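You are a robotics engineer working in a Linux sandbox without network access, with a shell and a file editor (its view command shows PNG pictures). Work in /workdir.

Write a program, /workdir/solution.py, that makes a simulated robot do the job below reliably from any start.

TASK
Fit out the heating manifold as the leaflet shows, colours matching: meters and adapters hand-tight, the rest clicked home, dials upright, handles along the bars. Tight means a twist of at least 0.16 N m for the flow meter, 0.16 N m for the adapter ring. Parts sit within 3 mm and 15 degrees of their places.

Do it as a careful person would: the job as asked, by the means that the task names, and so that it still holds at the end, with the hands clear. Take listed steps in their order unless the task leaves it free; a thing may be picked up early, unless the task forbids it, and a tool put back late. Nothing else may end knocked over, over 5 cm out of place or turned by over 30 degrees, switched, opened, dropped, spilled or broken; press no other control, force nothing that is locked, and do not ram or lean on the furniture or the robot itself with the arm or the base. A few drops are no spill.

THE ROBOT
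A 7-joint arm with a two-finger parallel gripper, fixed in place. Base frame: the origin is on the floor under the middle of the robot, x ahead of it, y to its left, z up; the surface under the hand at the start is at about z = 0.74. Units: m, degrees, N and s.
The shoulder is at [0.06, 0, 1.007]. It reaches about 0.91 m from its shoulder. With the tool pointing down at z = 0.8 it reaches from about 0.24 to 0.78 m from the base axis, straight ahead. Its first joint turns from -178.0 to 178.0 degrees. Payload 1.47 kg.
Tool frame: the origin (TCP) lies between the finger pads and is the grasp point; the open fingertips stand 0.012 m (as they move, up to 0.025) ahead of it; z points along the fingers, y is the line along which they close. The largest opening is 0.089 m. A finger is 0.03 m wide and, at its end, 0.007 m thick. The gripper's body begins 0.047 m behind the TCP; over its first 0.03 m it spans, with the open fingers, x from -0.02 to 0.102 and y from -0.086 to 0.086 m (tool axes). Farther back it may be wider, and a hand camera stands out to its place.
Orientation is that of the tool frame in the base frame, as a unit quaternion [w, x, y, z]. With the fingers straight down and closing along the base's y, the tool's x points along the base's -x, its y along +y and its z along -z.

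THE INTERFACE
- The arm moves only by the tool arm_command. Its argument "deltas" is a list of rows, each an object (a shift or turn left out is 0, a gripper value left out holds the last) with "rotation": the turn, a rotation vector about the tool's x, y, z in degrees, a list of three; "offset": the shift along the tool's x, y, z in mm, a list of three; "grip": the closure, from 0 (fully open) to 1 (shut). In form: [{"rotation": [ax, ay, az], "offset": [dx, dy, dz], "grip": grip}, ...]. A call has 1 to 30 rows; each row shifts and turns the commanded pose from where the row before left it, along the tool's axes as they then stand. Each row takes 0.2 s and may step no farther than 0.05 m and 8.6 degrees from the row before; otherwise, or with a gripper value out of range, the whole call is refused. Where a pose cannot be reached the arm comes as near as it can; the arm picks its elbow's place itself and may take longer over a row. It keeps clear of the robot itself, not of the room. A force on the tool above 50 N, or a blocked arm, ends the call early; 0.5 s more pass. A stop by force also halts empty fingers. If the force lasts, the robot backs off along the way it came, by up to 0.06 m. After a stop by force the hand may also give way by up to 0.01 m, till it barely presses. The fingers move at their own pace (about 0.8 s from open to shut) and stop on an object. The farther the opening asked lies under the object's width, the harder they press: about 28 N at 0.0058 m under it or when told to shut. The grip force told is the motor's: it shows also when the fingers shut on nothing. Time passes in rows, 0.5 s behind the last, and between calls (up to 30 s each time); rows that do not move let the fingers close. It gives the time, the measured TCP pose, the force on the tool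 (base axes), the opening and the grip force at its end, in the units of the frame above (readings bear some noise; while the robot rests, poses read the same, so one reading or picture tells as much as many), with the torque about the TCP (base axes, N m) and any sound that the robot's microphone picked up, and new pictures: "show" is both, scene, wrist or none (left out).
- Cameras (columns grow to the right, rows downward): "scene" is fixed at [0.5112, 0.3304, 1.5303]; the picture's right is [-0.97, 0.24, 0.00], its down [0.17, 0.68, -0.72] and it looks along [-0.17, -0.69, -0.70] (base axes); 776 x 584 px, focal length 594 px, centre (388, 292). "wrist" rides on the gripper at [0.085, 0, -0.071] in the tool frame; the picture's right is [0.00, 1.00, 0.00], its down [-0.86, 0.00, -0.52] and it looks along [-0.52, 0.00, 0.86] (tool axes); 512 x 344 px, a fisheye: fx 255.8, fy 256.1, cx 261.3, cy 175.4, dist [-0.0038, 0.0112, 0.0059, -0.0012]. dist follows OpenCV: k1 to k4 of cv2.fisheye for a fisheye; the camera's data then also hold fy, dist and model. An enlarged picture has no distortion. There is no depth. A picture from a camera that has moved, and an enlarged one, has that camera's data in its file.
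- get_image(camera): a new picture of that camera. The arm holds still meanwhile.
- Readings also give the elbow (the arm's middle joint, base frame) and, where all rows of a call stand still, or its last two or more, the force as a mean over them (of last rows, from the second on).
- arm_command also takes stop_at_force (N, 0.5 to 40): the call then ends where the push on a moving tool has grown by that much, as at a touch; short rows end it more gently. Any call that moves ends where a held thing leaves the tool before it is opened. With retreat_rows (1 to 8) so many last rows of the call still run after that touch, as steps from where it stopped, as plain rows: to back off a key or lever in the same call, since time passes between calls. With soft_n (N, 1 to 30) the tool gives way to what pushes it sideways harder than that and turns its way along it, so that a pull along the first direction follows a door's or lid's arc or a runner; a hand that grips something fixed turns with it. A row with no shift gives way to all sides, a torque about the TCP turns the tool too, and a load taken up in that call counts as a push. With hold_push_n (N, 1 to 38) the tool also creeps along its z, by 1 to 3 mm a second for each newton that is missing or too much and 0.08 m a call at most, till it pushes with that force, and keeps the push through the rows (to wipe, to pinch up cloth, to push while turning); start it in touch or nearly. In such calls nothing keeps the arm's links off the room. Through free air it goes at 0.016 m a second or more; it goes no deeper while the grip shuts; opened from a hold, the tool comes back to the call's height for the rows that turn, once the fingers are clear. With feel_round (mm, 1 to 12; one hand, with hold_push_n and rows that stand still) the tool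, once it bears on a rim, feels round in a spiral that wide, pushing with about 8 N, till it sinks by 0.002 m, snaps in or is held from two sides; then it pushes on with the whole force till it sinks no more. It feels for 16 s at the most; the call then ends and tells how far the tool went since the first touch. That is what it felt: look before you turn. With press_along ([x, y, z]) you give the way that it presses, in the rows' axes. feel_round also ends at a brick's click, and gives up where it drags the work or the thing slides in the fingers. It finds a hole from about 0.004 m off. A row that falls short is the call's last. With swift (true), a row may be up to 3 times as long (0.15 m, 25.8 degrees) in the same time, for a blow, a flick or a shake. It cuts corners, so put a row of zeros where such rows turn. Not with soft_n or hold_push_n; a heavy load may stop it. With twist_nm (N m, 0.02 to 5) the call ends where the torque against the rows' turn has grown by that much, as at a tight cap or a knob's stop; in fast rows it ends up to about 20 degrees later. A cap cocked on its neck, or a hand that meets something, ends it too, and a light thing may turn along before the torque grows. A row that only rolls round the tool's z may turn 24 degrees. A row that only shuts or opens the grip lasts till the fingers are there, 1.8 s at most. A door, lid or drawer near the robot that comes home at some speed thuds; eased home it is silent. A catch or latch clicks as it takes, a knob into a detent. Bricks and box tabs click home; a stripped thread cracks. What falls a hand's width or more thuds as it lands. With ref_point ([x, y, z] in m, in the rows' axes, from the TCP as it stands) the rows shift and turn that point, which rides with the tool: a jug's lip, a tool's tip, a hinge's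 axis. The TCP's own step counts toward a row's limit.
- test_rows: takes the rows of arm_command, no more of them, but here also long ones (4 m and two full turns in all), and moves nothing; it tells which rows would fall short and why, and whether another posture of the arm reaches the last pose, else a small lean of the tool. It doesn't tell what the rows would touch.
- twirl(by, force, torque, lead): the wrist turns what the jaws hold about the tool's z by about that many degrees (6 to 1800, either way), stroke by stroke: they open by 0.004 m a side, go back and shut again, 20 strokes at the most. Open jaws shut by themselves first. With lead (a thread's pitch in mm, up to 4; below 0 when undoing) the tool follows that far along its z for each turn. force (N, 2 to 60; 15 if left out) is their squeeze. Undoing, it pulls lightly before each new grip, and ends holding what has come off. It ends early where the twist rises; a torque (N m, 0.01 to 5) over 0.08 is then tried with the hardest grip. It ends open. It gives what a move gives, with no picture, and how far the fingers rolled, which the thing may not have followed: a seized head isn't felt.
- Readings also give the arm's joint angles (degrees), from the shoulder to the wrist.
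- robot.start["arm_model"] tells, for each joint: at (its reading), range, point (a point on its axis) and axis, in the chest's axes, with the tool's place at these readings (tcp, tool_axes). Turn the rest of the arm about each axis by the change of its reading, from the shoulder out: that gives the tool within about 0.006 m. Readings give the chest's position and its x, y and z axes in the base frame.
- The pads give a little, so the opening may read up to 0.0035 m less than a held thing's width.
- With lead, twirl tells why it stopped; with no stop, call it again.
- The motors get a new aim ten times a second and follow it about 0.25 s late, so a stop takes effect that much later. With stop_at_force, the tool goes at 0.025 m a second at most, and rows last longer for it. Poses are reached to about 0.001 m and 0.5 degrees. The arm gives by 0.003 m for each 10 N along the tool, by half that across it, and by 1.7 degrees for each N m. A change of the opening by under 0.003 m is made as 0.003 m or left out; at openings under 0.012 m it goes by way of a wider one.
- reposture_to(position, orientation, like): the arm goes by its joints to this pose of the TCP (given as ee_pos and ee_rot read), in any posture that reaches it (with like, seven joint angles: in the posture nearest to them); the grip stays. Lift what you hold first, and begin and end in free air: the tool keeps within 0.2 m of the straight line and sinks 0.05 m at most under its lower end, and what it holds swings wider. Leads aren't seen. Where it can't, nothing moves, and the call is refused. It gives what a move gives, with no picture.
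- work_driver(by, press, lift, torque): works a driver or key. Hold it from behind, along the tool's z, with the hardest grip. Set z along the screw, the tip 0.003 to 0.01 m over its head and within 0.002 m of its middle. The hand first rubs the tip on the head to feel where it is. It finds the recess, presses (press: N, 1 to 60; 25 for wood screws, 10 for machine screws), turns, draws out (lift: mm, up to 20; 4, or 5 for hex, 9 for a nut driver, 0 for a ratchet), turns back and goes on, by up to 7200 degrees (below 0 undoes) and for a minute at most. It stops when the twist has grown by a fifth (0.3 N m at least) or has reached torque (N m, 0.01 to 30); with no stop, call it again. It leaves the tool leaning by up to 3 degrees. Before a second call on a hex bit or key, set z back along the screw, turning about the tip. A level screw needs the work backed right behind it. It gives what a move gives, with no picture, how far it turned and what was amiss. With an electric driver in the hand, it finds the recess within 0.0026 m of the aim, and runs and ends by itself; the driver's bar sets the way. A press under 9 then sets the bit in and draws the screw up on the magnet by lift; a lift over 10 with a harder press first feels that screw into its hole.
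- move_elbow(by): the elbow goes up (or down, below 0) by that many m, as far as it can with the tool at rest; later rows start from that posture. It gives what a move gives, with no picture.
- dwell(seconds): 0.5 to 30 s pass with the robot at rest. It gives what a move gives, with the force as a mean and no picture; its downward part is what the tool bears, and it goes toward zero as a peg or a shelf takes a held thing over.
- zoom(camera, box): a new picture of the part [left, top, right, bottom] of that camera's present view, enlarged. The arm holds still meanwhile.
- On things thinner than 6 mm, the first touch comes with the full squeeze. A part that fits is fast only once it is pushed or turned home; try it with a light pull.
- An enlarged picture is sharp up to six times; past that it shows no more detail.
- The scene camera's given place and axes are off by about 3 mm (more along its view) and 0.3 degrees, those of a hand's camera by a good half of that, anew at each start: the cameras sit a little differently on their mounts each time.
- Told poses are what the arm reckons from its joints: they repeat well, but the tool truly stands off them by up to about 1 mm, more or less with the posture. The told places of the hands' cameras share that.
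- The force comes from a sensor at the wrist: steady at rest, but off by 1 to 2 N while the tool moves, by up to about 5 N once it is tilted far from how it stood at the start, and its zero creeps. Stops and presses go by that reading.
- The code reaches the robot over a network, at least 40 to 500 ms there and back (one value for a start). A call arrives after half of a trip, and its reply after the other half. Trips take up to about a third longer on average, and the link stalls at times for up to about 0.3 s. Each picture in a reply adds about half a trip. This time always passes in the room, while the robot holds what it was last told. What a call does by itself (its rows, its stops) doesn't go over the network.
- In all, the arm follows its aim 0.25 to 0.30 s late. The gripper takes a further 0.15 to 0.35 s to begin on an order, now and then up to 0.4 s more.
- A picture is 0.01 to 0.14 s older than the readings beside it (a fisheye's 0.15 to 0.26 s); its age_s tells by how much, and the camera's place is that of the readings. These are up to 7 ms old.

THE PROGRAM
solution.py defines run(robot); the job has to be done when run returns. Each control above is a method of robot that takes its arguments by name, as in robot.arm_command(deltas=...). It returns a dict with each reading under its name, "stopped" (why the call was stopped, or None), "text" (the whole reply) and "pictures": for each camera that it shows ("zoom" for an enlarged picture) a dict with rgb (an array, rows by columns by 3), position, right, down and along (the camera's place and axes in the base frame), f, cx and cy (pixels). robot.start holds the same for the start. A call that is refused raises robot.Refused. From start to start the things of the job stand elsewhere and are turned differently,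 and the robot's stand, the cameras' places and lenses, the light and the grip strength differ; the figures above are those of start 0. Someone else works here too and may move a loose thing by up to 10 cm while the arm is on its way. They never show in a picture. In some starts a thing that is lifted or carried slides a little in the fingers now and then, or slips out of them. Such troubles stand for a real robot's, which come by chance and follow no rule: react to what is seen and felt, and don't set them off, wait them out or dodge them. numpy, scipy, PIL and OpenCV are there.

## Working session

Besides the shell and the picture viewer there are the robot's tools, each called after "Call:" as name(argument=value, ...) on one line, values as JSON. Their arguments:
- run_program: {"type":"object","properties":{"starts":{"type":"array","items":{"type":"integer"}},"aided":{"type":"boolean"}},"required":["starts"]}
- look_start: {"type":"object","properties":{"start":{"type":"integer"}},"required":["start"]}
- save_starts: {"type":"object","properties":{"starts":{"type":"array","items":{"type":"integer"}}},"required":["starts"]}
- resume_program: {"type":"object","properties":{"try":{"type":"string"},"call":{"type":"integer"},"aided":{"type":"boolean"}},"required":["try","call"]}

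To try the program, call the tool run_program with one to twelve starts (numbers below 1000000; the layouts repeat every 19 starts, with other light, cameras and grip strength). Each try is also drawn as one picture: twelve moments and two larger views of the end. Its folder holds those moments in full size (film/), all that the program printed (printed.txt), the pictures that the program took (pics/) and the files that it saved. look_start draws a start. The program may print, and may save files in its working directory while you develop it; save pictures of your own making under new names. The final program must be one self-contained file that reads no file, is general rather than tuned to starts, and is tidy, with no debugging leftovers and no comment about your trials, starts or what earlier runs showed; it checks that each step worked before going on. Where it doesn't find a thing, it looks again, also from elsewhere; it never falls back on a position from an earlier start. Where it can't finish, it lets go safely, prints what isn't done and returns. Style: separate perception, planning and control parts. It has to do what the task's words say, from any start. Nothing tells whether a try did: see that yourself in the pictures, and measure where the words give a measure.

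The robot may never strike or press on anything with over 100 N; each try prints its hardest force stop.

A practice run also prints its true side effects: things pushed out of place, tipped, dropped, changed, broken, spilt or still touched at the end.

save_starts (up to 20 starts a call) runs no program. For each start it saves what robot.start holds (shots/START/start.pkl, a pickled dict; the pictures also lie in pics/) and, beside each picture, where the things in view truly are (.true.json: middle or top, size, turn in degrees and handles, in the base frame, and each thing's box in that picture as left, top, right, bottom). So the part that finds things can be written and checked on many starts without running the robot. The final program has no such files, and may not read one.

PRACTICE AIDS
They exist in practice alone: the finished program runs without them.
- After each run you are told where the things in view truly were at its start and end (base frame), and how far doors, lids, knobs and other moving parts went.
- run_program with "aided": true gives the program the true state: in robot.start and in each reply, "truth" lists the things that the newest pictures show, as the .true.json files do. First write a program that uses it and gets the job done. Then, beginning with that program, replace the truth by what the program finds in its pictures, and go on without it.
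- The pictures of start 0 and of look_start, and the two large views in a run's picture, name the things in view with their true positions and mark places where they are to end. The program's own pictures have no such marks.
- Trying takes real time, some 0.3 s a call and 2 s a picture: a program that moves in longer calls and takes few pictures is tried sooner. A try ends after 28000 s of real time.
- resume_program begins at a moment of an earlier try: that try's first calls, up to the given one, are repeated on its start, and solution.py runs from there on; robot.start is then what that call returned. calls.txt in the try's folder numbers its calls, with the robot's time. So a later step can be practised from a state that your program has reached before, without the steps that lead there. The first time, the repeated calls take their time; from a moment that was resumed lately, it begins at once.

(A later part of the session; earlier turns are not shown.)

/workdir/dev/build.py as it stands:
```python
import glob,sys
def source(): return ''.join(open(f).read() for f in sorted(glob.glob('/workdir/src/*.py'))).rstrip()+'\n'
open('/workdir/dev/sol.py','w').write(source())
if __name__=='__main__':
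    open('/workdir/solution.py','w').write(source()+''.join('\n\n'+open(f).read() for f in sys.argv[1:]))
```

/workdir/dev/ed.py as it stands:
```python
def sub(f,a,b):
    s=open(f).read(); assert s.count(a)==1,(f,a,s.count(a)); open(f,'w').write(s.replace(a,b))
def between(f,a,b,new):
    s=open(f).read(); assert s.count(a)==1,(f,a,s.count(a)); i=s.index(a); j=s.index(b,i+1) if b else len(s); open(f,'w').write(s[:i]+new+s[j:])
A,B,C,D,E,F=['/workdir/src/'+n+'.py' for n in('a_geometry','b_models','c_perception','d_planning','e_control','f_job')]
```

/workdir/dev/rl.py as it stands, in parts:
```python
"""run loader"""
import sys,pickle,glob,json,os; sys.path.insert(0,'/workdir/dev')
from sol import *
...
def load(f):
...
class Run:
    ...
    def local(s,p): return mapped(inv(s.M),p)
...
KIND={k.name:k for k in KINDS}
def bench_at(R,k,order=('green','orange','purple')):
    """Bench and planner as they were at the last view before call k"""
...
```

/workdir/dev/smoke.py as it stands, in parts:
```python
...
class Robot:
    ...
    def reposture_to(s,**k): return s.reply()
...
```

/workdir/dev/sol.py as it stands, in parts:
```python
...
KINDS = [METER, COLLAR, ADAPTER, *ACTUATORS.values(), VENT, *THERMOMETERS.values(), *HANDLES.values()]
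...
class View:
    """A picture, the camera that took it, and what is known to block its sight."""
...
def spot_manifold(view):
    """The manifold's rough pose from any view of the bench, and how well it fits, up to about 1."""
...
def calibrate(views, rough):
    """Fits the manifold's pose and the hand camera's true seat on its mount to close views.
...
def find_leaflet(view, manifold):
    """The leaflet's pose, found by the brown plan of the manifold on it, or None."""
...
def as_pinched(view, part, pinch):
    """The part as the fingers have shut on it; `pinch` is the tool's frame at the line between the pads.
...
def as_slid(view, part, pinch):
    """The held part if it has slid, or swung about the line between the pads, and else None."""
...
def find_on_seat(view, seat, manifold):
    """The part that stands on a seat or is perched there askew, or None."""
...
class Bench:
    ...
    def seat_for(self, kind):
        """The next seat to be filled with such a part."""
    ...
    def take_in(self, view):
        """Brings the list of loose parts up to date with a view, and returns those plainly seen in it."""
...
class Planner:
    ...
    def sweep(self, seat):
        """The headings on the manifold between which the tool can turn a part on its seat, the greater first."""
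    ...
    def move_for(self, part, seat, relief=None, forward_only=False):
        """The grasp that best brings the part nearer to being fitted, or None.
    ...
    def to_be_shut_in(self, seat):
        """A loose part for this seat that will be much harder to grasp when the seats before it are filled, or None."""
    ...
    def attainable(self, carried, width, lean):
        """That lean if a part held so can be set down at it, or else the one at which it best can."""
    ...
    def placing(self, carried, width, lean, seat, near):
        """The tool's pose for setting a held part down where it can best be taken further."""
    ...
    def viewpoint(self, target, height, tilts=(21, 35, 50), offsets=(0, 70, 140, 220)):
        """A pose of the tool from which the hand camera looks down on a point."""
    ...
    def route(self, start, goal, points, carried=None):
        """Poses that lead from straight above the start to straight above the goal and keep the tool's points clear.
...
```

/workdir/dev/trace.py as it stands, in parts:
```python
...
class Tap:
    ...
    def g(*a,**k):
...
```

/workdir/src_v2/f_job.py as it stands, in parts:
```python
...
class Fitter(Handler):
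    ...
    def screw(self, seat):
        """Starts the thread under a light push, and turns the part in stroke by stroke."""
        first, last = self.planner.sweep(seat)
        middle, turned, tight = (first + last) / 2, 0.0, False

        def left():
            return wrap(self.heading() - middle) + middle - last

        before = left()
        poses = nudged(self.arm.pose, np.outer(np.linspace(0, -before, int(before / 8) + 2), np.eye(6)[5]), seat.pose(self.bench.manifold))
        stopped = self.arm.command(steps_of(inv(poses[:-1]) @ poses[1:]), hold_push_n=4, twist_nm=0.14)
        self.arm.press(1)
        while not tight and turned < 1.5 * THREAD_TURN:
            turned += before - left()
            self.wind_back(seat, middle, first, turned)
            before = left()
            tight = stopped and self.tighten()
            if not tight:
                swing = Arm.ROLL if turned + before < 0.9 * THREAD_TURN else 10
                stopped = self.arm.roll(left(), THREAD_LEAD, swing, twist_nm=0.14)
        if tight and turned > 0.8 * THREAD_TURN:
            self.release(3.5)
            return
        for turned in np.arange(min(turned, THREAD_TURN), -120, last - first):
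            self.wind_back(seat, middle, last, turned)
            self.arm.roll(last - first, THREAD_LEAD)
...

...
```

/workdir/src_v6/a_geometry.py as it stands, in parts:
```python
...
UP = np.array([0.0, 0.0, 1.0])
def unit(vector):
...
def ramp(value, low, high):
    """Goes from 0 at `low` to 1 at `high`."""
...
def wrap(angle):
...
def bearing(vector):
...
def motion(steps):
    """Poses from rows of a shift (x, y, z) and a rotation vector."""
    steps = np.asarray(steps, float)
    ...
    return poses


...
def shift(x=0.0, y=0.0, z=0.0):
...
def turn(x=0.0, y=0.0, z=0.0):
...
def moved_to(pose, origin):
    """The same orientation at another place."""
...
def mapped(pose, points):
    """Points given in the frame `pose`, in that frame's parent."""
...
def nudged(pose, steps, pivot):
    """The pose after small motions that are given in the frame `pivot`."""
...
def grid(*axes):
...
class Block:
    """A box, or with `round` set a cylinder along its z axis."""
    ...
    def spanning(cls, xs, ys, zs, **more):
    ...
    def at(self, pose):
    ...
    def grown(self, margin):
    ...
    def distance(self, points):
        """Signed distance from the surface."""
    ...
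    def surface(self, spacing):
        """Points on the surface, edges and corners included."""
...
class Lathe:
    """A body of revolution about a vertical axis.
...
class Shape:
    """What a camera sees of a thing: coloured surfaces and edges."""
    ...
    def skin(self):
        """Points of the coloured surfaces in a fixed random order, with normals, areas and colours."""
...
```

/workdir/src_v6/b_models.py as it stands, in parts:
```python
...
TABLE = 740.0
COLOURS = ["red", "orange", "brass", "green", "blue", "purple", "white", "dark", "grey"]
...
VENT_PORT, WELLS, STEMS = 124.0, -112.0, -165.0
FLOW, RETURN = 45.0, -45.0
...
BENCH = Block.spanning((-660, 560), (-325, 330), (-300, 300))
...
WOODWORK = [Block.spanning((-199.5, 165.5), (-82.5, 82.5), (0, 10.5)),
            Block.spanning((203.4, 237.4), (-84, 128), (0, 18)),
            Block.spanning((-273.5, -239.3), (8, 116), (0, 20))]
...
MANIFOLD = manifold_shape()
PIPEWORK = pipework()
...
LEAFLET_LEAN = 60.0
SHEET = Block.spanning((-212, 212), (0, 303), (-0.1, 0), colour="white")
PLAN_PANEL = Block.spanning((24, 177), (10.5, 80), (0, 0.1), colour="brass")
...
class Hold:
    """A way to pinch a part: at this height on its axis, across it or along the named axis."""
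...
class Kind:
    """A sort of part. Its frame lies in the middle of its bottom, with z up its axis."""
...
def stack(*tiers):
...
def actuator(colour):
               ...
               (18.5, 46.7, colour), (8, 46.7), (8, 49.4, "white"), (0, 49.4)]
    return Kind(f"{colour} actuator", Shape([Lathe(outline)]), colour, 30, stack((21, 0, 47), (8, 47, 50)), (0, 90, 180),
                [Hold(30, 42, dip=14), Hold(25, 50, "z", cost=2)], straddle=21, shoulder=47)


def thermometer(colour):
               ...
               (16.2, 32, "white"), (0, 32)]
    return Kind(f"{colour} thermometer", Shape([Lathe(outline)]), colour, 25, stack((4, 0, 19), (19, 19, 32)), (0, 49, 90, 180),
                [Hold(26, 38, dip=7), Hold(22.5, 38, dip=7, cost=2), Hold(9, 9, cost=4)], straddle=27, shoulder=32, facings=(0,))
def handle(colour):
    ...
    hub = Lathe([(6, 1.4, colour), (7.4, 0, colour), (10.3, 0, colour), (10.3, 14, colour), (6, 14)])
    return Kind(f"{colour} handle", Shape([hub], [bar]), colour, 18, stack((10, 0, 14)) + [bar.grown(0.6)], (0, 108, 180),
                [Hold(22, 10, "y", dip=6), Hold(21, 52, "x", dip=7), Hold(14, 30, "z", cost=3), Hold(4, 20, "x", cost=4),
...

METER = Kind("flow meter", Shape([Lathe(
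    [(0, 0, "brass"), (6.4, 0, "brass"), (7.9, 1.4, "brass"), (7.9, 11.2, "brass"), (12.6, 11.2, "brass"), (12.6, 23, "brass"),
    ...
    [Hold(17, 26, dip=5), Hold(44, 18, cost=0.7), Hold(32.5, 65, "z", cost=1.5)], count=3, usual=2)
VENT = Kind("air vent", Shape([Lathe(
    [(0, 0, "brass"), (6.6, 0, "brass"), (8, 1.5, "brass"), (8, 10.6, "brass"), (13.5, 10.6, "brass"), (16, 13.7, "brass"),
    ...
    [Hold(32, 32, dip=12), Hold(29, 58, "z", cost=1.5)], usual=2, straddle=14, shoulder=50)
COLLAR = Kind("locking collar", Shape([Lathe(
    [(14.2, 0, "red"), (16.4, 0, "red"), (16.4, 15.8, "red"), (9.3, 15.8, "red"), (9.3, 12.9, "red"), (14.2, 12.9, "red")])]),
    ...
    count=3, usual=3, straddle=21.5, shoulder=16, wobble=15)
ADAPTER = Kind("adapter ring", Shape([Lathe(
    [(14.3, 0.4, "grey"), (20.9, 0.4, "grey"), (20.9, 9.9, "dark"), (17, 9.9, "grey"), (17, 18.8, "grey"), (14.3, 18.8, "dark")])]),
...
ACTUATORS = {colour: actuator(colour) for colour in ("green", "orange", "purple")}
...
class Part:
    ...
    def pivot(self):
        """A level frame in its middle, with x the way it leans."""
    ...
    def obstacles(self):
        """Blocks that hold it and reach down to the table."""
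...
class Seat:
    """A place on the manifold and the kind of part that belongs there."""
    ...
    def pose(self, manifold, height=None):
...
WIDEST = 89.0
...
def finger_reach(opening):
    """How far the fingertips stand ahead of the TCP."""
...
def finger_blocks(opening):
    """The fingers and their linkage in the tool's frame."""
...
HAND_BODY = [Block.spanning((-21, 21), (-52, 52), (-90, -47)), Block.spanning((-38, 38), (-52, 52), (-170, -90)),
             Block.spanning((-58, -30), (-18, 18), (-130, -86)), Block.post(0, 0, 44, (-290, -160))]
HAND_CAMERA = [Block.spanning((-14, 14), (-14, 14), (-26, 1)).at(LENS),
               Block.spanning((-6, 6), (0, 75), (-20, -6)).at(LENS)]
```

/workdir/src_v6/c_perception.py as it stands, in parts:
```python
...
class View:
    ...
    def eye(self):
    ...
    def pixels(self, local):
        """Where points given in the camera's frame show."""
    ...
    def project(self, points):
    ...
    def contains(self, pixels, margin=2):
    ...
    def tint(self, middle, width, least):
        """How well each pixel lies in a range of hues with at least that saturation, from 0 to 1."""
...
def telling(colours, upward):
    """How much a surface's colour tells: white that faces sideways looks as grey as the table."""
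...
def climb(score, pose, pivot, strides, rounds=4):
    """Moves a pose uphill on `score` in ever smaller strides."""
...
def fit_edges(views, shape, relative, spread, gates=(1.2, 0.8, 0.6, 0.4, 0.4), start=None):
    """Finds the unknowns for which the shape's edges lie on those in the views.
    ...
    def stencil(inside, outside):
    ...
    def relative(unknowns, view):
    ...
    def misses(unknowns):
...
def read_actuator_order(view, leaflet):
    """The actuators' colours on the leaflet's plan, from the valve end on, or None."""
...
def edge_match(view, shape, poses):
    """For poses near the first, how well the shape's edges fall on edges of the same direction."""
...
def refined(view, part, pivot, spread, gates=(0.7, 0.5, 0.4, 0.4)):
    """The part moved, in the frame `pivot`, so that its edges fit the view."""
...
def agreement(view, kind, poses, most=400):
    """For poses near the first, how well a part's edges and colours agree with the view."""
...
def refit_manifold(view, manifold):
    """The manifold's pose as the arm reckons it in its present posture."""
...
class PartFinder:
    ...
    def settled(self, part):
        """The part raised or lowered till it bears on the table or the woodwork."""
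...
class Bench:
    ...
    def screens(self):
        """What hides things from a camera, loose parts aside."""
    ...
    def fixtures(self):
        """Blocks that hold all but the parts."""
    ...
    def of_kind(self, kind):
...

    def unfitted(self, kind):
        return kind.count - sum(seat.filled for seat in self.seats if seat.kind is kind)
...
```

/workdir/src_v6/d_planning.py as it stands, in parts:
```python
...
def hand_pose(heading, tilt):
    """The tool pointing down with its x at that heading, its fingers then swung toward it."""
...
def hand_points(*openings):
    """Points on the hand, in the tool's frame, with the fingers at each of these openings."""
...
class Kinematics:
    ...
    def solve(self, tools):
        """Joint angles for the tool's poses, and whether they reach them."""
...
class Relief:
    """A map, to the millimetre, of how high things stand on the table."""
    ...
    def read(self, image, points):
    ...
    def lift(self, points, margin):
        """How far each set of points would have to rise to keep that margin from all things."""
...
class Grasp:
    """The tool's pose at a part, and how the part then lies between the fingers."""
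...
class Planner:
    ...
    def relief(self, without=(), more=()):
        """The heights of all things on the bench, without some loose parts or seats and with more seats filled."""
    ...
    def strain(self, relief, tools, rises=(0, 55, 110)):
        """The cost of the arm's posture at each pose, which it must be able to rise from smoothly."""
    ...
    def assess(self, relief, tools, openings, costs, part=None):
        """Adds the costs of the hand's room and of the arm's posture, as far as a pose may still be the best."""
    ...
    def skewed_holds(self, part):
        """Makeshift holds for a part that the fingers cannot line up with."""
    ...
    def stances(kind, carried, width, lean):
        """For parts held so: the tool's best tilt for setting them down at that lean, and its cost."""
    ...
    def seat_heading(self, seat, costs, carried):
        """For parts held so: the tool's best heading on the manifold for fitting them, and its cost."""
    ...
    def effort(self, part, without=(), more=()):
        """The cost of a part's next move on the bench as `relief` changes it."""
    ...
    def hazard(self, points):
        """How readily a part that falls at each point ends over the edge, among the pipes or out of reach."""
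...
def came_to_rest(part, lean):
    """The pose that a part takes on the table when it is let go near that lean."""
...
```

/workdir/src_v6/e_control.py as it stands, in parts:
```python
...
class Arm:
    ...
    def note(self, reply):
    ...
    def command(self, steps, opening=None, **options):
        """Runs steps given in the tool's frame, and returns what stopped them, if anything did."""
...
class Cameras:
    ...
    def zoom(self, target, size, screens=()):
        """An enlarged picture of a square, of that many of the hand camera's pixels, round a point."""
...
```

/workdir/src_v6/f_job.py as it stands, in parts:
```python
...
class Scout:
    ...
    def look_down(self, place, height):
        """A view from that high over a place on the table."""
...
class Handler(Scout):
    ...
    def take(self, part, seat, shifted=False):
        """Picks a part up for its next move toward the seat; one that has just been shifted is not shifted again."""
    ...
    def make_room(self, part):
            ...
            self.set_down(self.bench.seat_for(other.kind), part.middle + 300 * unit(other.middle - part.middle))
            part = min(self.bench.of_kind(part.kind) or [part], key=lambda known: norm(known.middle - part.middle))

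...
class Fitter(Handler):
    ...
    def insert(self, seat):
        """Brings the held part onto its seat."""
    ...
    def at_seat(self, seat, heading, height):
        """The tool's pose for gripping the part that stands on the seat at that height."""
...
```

```bash
cd /workdir; cat > /tmp/wrap.txt <<'E'
@b 31 31
                   Block.spanning((STEMS - 2.8, STEMS + 2.8), (y - 2.8, y + 2.8), (top + 16.9, top + 17),
                                  colour="brass")]
@b 123 124
    return Kind(f"{colour} actuator", Shape([Lathe(outline)]), colour, anchor=30,
                hull=stack((21, 0, 47), (8, 47, 50)), rests=(0, 90, 180),
                holds=[Hold(30, 42, dip=14), Hold(25, 50, "z", cost=2)], straddle=21, shoulder=47)
@b 130 131
    return Kind(f"{colour} thermometer", Shape([Lathe(outline)]), colour, anchor=25,
                hull=stack((4, 0, 19), (19, 19, 32)), rests=(0, 49, 90, 180),
                holds=[Hold(26, 38, dip=7), Hold(22.5, 38, dip=7, cost=2), Hold(9, 9, cost=4)],
                straddle=27, shoulder=32, facings=(0,))
@b 137 160
    holds = [Hold(22, 10, "y", dip=6), Hold(21, 52, "x", dip=7), Hold(14, 30, "z", cost=3), Hold(4, 20, "x", cost=4),
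             Hold(20.5, 17, "z", cost=3, side=21), Hold(20.5, 17, "z", cost=3, side=-21)]
    return Kind(f"{colour} handle", Shape([hub], [bar]), colour, anchor=18, hull=stack((10, 0, 14)) + [bar.grown(0.6)],
                rests=(0, 108, 180), holds=holds, usual=2, shoulder=28, facings=(0, 180), wobble=12, tipped=(42, 90))


METER = Kind(
    "flow meter",
    Shape([Lathe([(0, 0, "brass"), (6.4, 0, "brass"), (7.9, 1.4, "brass"), (7.9, 11.2, "brass"), (12.6, 11.2, "brass"),
                  (12.6, 23, "brass"), (9, 23, "white"), (9, 57.8, "red"), (9, 60.8, "white"), (9, 62.2, "white"),
                  (6.5, 64.9, "white"), (0, 64.9)])]),
    "brass", anchor=15, hull=stack((7.9, 0, 11), (13, 11, 23), (9, 23, 63), (6.5, 63, 65)), rests=(0, 96),
    holds=[Hold(17, 26, dip=5), Hold(44, 18, cost=0.7), Hold(32.5, 65, "z", cost=1.5)], count=3, usual=2)
VENT = Kind(
    "air vent",
    Shape([Lathe([(0, 0, "brass"), (6.6, 0, "brass"), (8, 1.5, "brass"), (8, 10.6, "brass"), (13.5, 10.6, "brass"),
                  (16, 13.7, "brass"), (16, 46.2, "brass"), (13, 49.2, "brass"), (5, 49.2, "dark"), (5, 57.3, "dark"),
                  (0, 57.3)])]),
    "brass", anchor=29, hull=stack((7.8, 0, 10), (16, 10, 50), (4.8, 50, 58)), rests=(0, 90),
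    holds=[Hold(32, 32, dip=12), Hold(29, 58, "z", cost=1.5)], usual=2, straddle=14, shoulder=50)
COLLAR = Kind(
    "locking collar",
    Shape([Lathe([(14.2, 0, "red"), (16.4, 0, "red"), (16.4, 15.8, "red"), (9.3, 15.8, "red"), (9.3, 12.9, "red"),
                  (14.2, 12.9, "red")])]),
    "red", anchor=10, hull=stack((16, 0, 16)), rests=(0, 90, 180),
    holds=[Hold(10, 32, dip=7), Hold(5, 32, dip=7, cost=2), Hold(8, 16, "z", cost=2)],
    count=3, usual=3, straddle=21.5, shoulder=16, wobble=15)
ADAPTER = Kind(
    "adapter ring",
    Shape([Lathe([(14.3, 0.4, "grey"), (20.9, 0.4, "grey"), (20.9, 9.9, "dark"), (17, 9.9, "grey"), (17, 18.8, "grey"),
                  (14.3, 18.8, "dark")])]),
    "dark", anchor=10, hull=stack((21, 0, 10), (17, 10, 19)), rests=(0, 180, 90, 114),
    holds=[Hold(7, 42, dip=5.2), Hold(9.5, 19, "z", cost=2)], count=3, usual=2, wobble=15)
@b 224 224
    actuators = [Seat(ACTUATORS[colour], seat.x, RETURN, 62, 63, 71.5, on=seat)
                 for colour, seat in zip(actuator_colours, adapters)]
@c 87 87
        in_range = ramp(np.abs(wrap(hue - middle)), width + 5, width)
        return in_range * ramp(saturation, least - 0.1, least + 0.1) * ramp(value, 0.1, 0.2)
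@c 94 100
        small = cv2.resize(np.clip(100 * value, 60, 135).astype(np.uint8), None, fx=pixel / 5, fy=pixel / 5,
                           interpolation=cv2.INTER_AREA)
        ground = cv2.resize(cv2.medianBlur(small, 21), value.shape[::-1]).astype(np.float32) / 100
        plain = ramp(saturation, 0.35, 0.22)
        ridge = value / cv2.morphologyEx(value, cv2.MORPH_OPEN, np.ones((int(7 / pixel) * 2 + 1,) * 2))
        white = plain * ramp(value / ground, 1.0, 1.2)
        dark = ramp(saturation, 0.5, 0.35) * ramp(value / ground, 0.85, 0.65)
        grey = plain * ramp(ridge, 1.06, 1.24) * ramp(value / ground, 1.3, 1.1)
        return np.stack([tint(0, 10, 0.42), tint(25, 6, 0.45), tint(46, 8, 0.48), tint(135, 28, 0.24),
                         tint(220, 15, 0.42), tint(270, 20, 0.28), white, dark, grey]).astype(np.float32)
@c 127 127
    cosines = -(normals @ local[:, :3, :3].swapaxes(1, 2) * unit(seen)).sum(-1)
    facing = areas * np.maximum(0, cosines) * telling(colours, upward)
@c 181 182
            moved = [view.pixels(mapped(relative(unknowns + 0.01 * axis, view), points))
                     for axis in np.eye(len(spread))]
            slopes = [((other - pixels) * normals).sum(1) / 0.01 for other in moved]
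@c 193 193
            step = np.linalg.solve(rows.T * trust @ rows + np.diag(spread ** -2),
                                   rows.T * trust @ misses - unknowns / spread ** 2)
@c 223 223
            pattern = stencil(off < 12, (off > 18) & (off < 28))
            score += 0.4 * cv2.filter2D(image, -1, pattern, borderType=cv2.BORDER_CONSTANT)
@c 274 274
    places = grid(np.arange(-150, 151, 15), np.arange(150, 351, 10), [0], [0], [0], np.arange(-24, 25, 8))
    stands = manifold @ motion(places)
@c 279 280
    steps, _ = fit_edges([view], Shape([], [SHEET, PLAN_PANEL]),
                         lambda steps, view: inv(view.pose) @ stand @ motion(steps) @ lean,
                         [10, 10, 0, 0, 0, 3], (6, 4, 3, 2, 2))
@c 311 311
    steps, found = fit_edges([view], part.kind.shape, lambda steps, _: back @ nudged(part.pose, steps, pivot),
                             spread, gates)
@c 343 343
        best = Part(part.kind, poses[agreement(view, part.kind, poses).argmax()])
        return refined(view, best, pinch, [1, 0.6, 0.2, 0.15, 0.2, 0.5])
@c 377 377
    heights = np.arange(seat.home, seat.mouth + 6, 2.5) + kind.height / 2
    middles = grid(np.arange(-10, 11, 2), np.arange(-10, 11, 2), heights)
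@c 392 392
    fits = [refined(view, guess, guess.pivot(), [1.5, 1.5, 2, 4, 4, 4], (1, 0.7, 0.5, 0.4, 0.4)) for guess in guesses]
    part = max(fits, key=partial(rating, view))
@c 400 400
    steps, found = fit_edges([view], MANIFOLD, lambda steps, _: back @ manifold @ motion(steps),
                             [0.8, 0.8, 0.2, 0, 0, 0], (0.8, 0.6, 0.4, 0.4))
@c 427 427
        brass, orange, dark, grey = (self.evidence[COLOURS.index(name)] for name in ("brass", "orange", "dark", "grey"))
@c 452 452
        evidence = np.maximum(self.evidence[COLOURS.index(kind.colour)], 0)
        evidence = cv2.resize(evidence, None, fx=0.25, fy=0.25, interpolation=cv2.INTER_AREA)
@c 478 478
        poses = nudged(part.pose, np.outer(leans, np.eye(6)[4]), part.pivot())
        ways = [self.settled(Part(part.kind, pose)) for pose in poses]
@c 486 486
        score = partial(self.score, self.skin(part))
        return Part(part.kind, climb(score, part.pose, part.pivot(), [2, 2, 0, 0, 0, turns], 3))
@c 510 510
                near = norm(places - places[place], axis=1) < 24
                scores[np.ix_(near, np.abs(wrap(headings - headings[heading])) < 100)] = 0
@c 515 515
        known = [(Part(part.kind, part.pose), 1.0) for part in expected
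                 if self.view.contains(self.view.project(part.middle))]
@c 527 527
                edges = edge_match(self.view, part.kind.shape, part.pose[None])[0]
                part.match = odds * np.sqrt(max(area, 0) / shown * edges)
@c 542 542
    core = np.concatenate([block.grown(-3).surface(5) for block in one.kind.hull if block.half.min() > 4])
    points = mapped(one.pose, core)
@c 575 576
        stand = self.leaflet @ turn(x=-LEAFLET_LEAN)
        rise, run = np.sin(np.radians(LEAFLET_LEAN)), np.cos(np.radians(LEAFLET_LEAN))
        leaflet = [Block.spanning((-215, 215), (up * run - 3, 200), (0, (up + 8) * rise + 2)).at(stand)
                   for up in range(0, 303, 8)]
@c 623 623
            rivals = sorted((part for part in plain + kept if part.kind is kind),
                            key=lambda part: 0.04 * min(part.age, 2) - part.match)
@d 23 24
    fingers = [block.surface(4 if block.half[2] == 20 else 8)
               for opening in openings for block in finger_blocks(opening)]
    body = [block.grown(1).surface(12) for block in HAND_BODY]
    camera = [block.grown(4).surface(9) for block in HAND_CAMERA]
    return np.concatenate(fingers + body + camera)
@d 75 75
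            damped = effects.swapaxes(1, 2) @ eased + 0.02 * np.eye(6)
            step = (eased @ np.linalg.solve(damped, misses[..., None]))[..., 0]
@d 96 99
        circle, square = mapped(turn(z=np.arange(0, 360, 15)), [1, 0, 0]), grid([-1, 1], [-1, 1], [0])[[0, 1, 3, 2]]
        for block in sorted(blocks, key=lambda block: block.top):
            outline = mapped(self.to_map @ block.pose, (circle if block.round else square) * block.half)[:, :2]
            height = int(np.ceil(block.top - TABLE))
            cv2.fillConvexPoly(self.heights, np.round(16 * outline).astype(np.int32), height, shift=4)
@d 103 103
        rows, columns = np.clip(cells[:, 1], 0, self.SIZE[0] - 1), np.clip(cells[:, 0], 0, self.SIZE[1] - 1)
        return image[rows, columns].reshape(points.shape[:-1])
@d 159 159
        blocks = [block for part in parts for block in part.obstacles()]
        return Relief(self.bench.manifold, self.bench.fixtures() + blocks)
@d 180 181
        costs = (0.002 * np.abs(joints - self.joints).max(1) + ramp(elbow, 125, 146) + ramp(elbow, 50, 30)
                 + ramp(roll, 135, 166) + ramp(forearm, 50, 115) + 2 * ramp(wrist, 25, 0) * ramp(forearm, 10, 50))
@d 196 196
            hull = part.kind.hull if part else ()
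            for block, (fingers, room) in itertools.product(hull, ((spread, 1.5), (shut, -3.5))):
@d 216 216
                attitude = turn(z=-headings[0] - skew) @ moved_to(part.pose, np.zeros(3))
                along, across, _ = mapped(attitude, part.kind.outline - hold.point).T
@d 227 227
        leans = np.degrees(np.arccos(np.clip(carried[:, :3, 2] @ ups, -1, 1)))
        miss = np.abs(leans - lean) / (kind.wobble if lean == 0 else 12)
@d 241 242
        dips = np.unique(np.minimum([3.5, 5.5, 7.5, 20], hold.dip))
        heading, tilt, slide, dip = grid(headings, tilts, slides, dips).T
        tools = moved_to(hand_pose(heading, tilt), mapped(part.pose, hold.point))
        tools = tools @ shift(x=slide, z=dip - finger_reach(hold.width))
@d 261 261
            carried = Part(part.kind, inv(tools[best]) @ part.pose)
            options.append(Grasp(tools[best], carried, hold, opening, totals[best]))
@d 286 288
        outward = seat.pose(self.bench.manifold)[:3, 3] - self.kinematics.shoulder
        ahead = bearing(outward) - bearing(self.bench.manifold[:3, 0])
        headings = 5 * np.round(ahead / 5) + np.arange(-150, 151, 5)
        stretches = itertools.groupby(headings, lambda heading: costs[int(heading / 5) % 72] < 4)
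        runs = [list(run) for free, run in stretches if free]
@d 321 321
                fitting = self.seat_heading(seat, at_seat, inv(tools) @ part.pose)[1]
                ways.append((kind.holds[0], None, tools, costs + fitting - at_seat.min()))
@d 342 342
        shifts = () if forward_only else ((ideal, kind.holds), (ideal + self.MAKESHIFT, self.skewed_holds(part)))
        for further, holds in shifts:
@d 369 369
        costs = [self.effort(part, [other]) + self.effort(other) + norm(other.middle - part.middle) / 20
                 for other in near]
@d 375 376
        places = np.array([other.pose(self.bench.manifold)[:2, 3] for other in earlier or [seat]])
        for part in self.bench.of_kind(seat.kind):
            if norm(places - part.middle[:2], axis=1).min() < 190:
@d 398 398
        def cost(rest):
            return self.stances(carried.kind, carried.pose[None], width, rest)[1][0] + 15 * (rest != lean)

        return min(carried.kind.rests, key=cost)
@d 404 404
        return (2.5 * ramp(BENCH.distance(level), -170, -60) + 2 * ramp(WOODWORK[0].distance(level), 40, 0)
                + 2 * ramp(reach, 640, 760))
@d 410 410
        costs = (4 * ramp(free, 95, 40) + norm((spots - near)[:, :2], axis=1) / 250
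                 + ramp(np.abs(reach - 470), 60, 160) + self.hazard(spots))
@d 434 434
        costs = np.repeat([cost for _, cost in spots], len(headings))
        costs = self.assess(relief, shift(z=1) @ tools, (width, min(width + 16, WIDEST)), costs)
@d 442 442
            cost = costs[index] + (onward.cost if onward else 50)
            if cost < best[0]:
                best = (cost, tools[index])
@d 455 456
        costs = (rows[:, 2] / 60 + np.abs(rows[:, 0] - bearing(-inward)) / 90
                 + norm(unit(seen)[:, :2] - [0, -0.17], axis=1) * 4 + self.strain(relief, tools, [0]))
        costs[relief.lift(mapped(tools, hand_points(WIDEST)), 15) > 0] = np.inf
@d 491 491
        underside = mapped(inv(arc), self.kinematics.underside(joints))
        points = np.concatenate([np.tile(points, (len(arc), 1, 1)), underside], 1)
@d 494 494
        bows = [moved_to(arc, start[:3, 3] + shares * (chord + (1 - shares) * bow * np.cross(UP, chord)))
                for bow in (0, 0.6, -0.6, 1.2, -1.2)]
@e 30 30
            rows = [{"offset": step[:3], "rotation": step[3:]}
                    for step in np.array(steps[first:first + 30], float).tolist()]
@e 88 88
        step = np.array([0, 0, lead / 360, 0, 0, 1]) * angle / count
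        return bool(self.command([step] * count + self.PAUSE, **options))
@e 94 94
            self.note(self.robot.reposture_to(position=(pose[:3, 3] / 1000).tolist(), orientation=quaternion.tolist(),
                                              like=joints.tolist()))
@f 103 103
                    view = self.cameras.zoom(mapped(leaflet, PLAN_PANEL.pose[:3, 3]), 200)
                    order = read_actuator_order(view, leaflet)
@f 137 137
        places = [(mapped(self.bench.manifold, aside + [x, y, 0]), height)
                  for x, y, height in self.OVERVIEW + self.NOOKS]
@f 142 142
        for look in (lambda: self.cameras.zoom(part.middle, 280, self.screens()),
                     lambda: self.look_down(part.middle, 330)):
@f 231 231
        part = Part(held.carried.kind, self.arm.pose @ held.carried.pose, 0.6)
        part.pose = came_to_rest(part, lean)
@f 299 299
        facing = heading + bearing((hand_pose(0, 0) @ carried)[:3, 0])
        return seat.pose(self.bench.manifold, height) @ turn(z=facing) @ inv(carried)
@f 311 311
        view = self.cameras.zoom(mouth, 200, self.screens()[len(PIPEWORK):])
        self.bench.manifold = refit_manifold(view, self.bench.measured)
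@f 343 343
        middle = seat.pose(self.bench.manifold, seat.rest + seat.kind.height / 2)[:3, 3]
        view = self.cameras.zoom(middle, 190, self.screens())
@f 411 411
        height = seat.rest + kind.shoulder + finger_reach(kind.straddle)
        top = seat.pose(self.bench.manifold, height) @ hand_pose(heading, 0)
@f 445 445
        """Starts the thread under a light push, and turns the part in stroke by stroke.

        `turned` is how far it is in already."""
@f 453 453
        turns = np.outer(np.linspace(0, -before, int(before / 8) + 2), np.eye(6)[5])
        poses = nudged(self.arm.pose, turns, seat.pose(self.bench.manifold))
@f 522 522
            self.take(self.bench.latest(part), seat)
E
python3 - <<'E'
import re,glob
items=re.split(r'^@(\w) (\d+) (\d+)\n',open('/tmp/wrap.txt').read(),flags=re.M)[1:]
ed={}
for f,a,b,t in zip(*[iter(items)]*4): ed.setdefault(f,[]).append((int(a),int(b),t))
for f,es in ed.items():
    p=glob.glob('/workdir/src/%s_*.py'%f)[0]; L=open(p).read().splitlines(True)
    for a,b,t in sorted(es,reverse=True): L[a-1:b]=[t]
    open(p,'w').write(''.join(L))
import sys; sys.path.insert(0,'/workdir/dev')
from ed import *
sub(F,"part = min(self.bench.of_kind(part.kind) or [part], key=lambda known: norm(known.middle - part.middle))","part = self.bench.latest(part)")
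sub(C,'''    def unfitted(self, kind):''','''    def latest(self, part):
        """What is now known of a part that was seen earlier."""
        return min(self.of_kind(part.kind) or [part], key=lambda known: norm(known.middle - part.middle))

    def unfitted(self, kind):''')
E
awk 'length>120{print FILENAME":"FNR":"$0}' src/*.py; for f in src/*.py; do diff src_v6/$(basename $f) $f | grep '^<' | awk 'length<=122' | cut -c1-110; done
```

```text
<                 [Hold(30, 42, dip=14), Hold(25, 50, "z", cost=2)], straddle=21, shoulder=47)
<                  Hold(20.5, 17, "z", cost=3, side=21), Hold(20.5, 17, "z", cost=3, side=-21)],
<                 usual=2, shoulder=28, facings=(0, 180), wobble=12, tipped=(42, 90))
< 
< 
< METER = Kind("flow meter", Shape([Lathe(
<      (9, 23, "white"), (9, 57.8, "red"), (9, 60.8, "white"), (9, 62.2, "white"), (6.5, 64.9, "white"), (0, 6
<     "brass", 15, stack((7.9, 0, 11), (13, 11, 23), (9, 23, 63), (6.5, 63, 65)), (0, 96),
<     [Hold(17, 26, dip=5), Hold(44, 18, cost=0.7), Hold(32.5, 65, "z", cost=1.5)], count=3, usual=2)
< VENT = Kind("air vent", Shape([Lathe(
<      (16, 46.2, "brass"), (13, 49.2, "brass"), (5, 49.2, "dark"), (5, 57.3, "dark"), (0, 57.3)])]),
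<     "brass", 29, stack((7.8, 0, 10), (16, 10, 50), (4.8, 50, 58)), (0, 90),
<     [Hold(32, 32, dip=12), Hold(29, 58, "z", cost=1.5)], usual=2, straddle=14, shoulder=50)
< COLLAR = Kind("locking collar", Shape([Lathe(
< ADAPTER = Kind("adapter ring", Shape([Lathe(
<     "dark", 10, stack((21, 0, 10), (17, 10, 19)), (0, 180, 90, 114), [Hold(7, 42, dip=5.2), Hold(9.5, 19, "z
<     count=3, usual=2, wobble=15)
<                          tint(220, 15, 0.42), tint(270, 20, 0.28), plain * ramp(value / ground, 1.0, 1.2),
<                       for axis in np.eye(len(spread))]
<             outline = mapped(self.to_map @ block.pose, corners * block.half)[:, :2]
<                  + ramp(forearm, 50, 115) + 2 * ramp(wrist, 25, 0) * ramp(forearm, 10, 50))
<             part = min(self.bench.of_kind(part.kind) or [part], key=lambda known: norm(known.middle - part.m
```

```bash
cd /workdir/dev; export OMP_NUM_THREADS=1; cat > t_same.py <<'E'
# prints digests of many results; run with two versions of sol.py and compare
from rl import *
import hashlib
def dg(tag,*a): print(tag,hashlib.md5(b''.join(np.round(np.asarray(x,float),4).tobytes() for x in a)).hexdigest()[:8])
for k in KINDS: print(k.name,k.colour,k.anchor,k.rests,k.holds,k.count,k.usual,k.straddle,k.shoulder,k.facings,k.wobble,k.tipped); dg('skin',*k.shape.skin,k.outline)
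R=Run('023_start66'); views=[e for e in R.L['events'] if e[0]=='view']
for e in views[1:40:7]:
    b,P=bench_at(R,e[1]); v=R.view(e[1],b.screens()); dg('view',*[p.pose for p in b.take_in(v)],[p.match for p in b.loose])
b,P=bench_at(R,views[6][1])
for p in b.loose[::2]:
    s=b.seat_for(p.kind); g=P.move_for(p,s); dg('grasp',g.tool,g.cost,g.opening)
    if g.lean is not None:
        t=P.placing(g.carried,g.hold.width,P.attainable(g.carried,g.hold.width,g.lean),s,p.middle); dg('place',t)
        dg('route',P.route(g.tool,shift(z=31)@t,hand_points(g.hold.width),g.carried))
    dg('viewp',P.viewpoint(p.middle,330)); print(P.to_be_shut_in(s) is None,[h for h in P.skewed_holds(p)][:1])
print([P.sweep(s) for s in b.seats if s.screwed])
for e in [e for e in R.L['events'] if e[0]=='inhand'][::9]:
    v=R.view(e[1]); p=Part(KIND[e[2]],e[3]); dg('pinch',as_pinched(v,p,e[5]).pose); print(as_slid(v,p,e[5]) is None)
ks=sorted(R.files); dg('spot',*spot_manifold(View(load(R.files[ks[0]]))))
vs=[View(load(R.files[k])) for k in ks[1:6]]; dg('cal',*calibrate(vs,R.M)); dg('leaf',find_leaflet(R.view(ks[6]),R.M)); dg('refit',refit_manifold(vs[0],R.M))
b,P=bench_at(R,331); s=b.seats[1]; s.filled=False; p=find_on_seat(R.view(331,b.screens()),s,R.M); print(p is None); p and dg('seat',p.pose)
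E
cat ../src_v6/*.py > sol.py; python3 t_same.py > /tmp/a.txt 2>&1; python3 -c "import build"; python3 t_same.py > /tmp/b.txt 2>&1; wc -l /tmp/a.txt; tail -3 /tmp/b.txt; diff /tmp/a.txt /tmp/b.txt && echo same; cd ..; diff src_v6/f_job.py src/f_job.py | grep '^>' ; diff src_v6/e_control.py src/e_control.py | grep '^>'
```

```text
84 /tmp/a.txt
refit 7965b2b2
False
seat 88c7a266
same
>                     view = self.cameras.zoom(mapped(leaflet, PLAN_PANEL.pose[:3, 3]), 200)
>                     order = read_actuator_order(view, leaflet)
>         places = [(mapped(self.bench.manifold, aside + [x, y, 0]), height)
>                   for x, y, height in self.OVERVIEW + self.NOOKS]
>         for look in (lambda: self.cameras.zoom(part.middle, 280, self.screens()),
>                      lambda: self.look_down(part.middle, 330)):
>         part = Part(held.carried.kind, self.arm.pose @ held.carried.pose, 0.6)
>         part.pose = came_to_rest(part, lean)
>             part = self.bench.latest(part)
>         facing = heading + bearing((hand_pose(0, 0) @ carried)[:3, 0])
>         return seat.pose(self.bench.manifold, height) @ turn(z=facing) @ inv(carried)
>         view = self.cameras.zoom(mouth, 200, self.screens()[len(PIPEWORK):])
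>         self.bench.manifold = refit_manifold(view, self.bench.measured)
>         middle = seat.pose(self.bench.manifold, seat.rest + seat.kind.height / 2)[:3, 3]
>         view = self.cameras.zoom(middle, 190, self.screens())
>         height = seat.rest + kind.shoulder + finger_reach(kind.straddle)
>         top = seat.pose(self.bench.manifold, height) @ hand_pose(heading, 0)
>         """Starts the thread under a light push, and turns the part in stroke by stroke.
> 
>         `turned` is how far it is in already."""
>         turns = np.outer(np.linspace(0, -before, int(before / 8) + 2), np.eye(6)[5])
>         poses = nudged(self.arm.pose, turns, seat.pose(self.bench.manifold))
>             self.take(self.bench.latest(part), seat)
>             rows = [{"offset": step[:3], "rotation": step[3:]}
>                     for step in np.array(steps[first:first + 30], float).tolist()]
>         step = np.array([0, 0, lead / 360, 0, 0, 1]) * angle / count
>         return bool(self.command([step] * count + self.PAUSE, **options))
>             self.note(self.robot.reposture_to(position=(pose[:3, 3] / 1000).tolist(), orientation=quaternion.tolist(),
>                                               like=joints.tolist()))
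```

```bash
cd /workdir; export OMP_NUM_THREADS=1; rm -rf src_v6; cp -r src src_v6; python3 dev/build.py dev/trace.py; python3 dev/smoke.py 2>&1 | tail -5; df -h /workdir | tail -1
```

```text
done 0/17, setbacks 2, cpu 70 s
smoke ok
/dev/vda        252G  6.6G   75G   9% /
```

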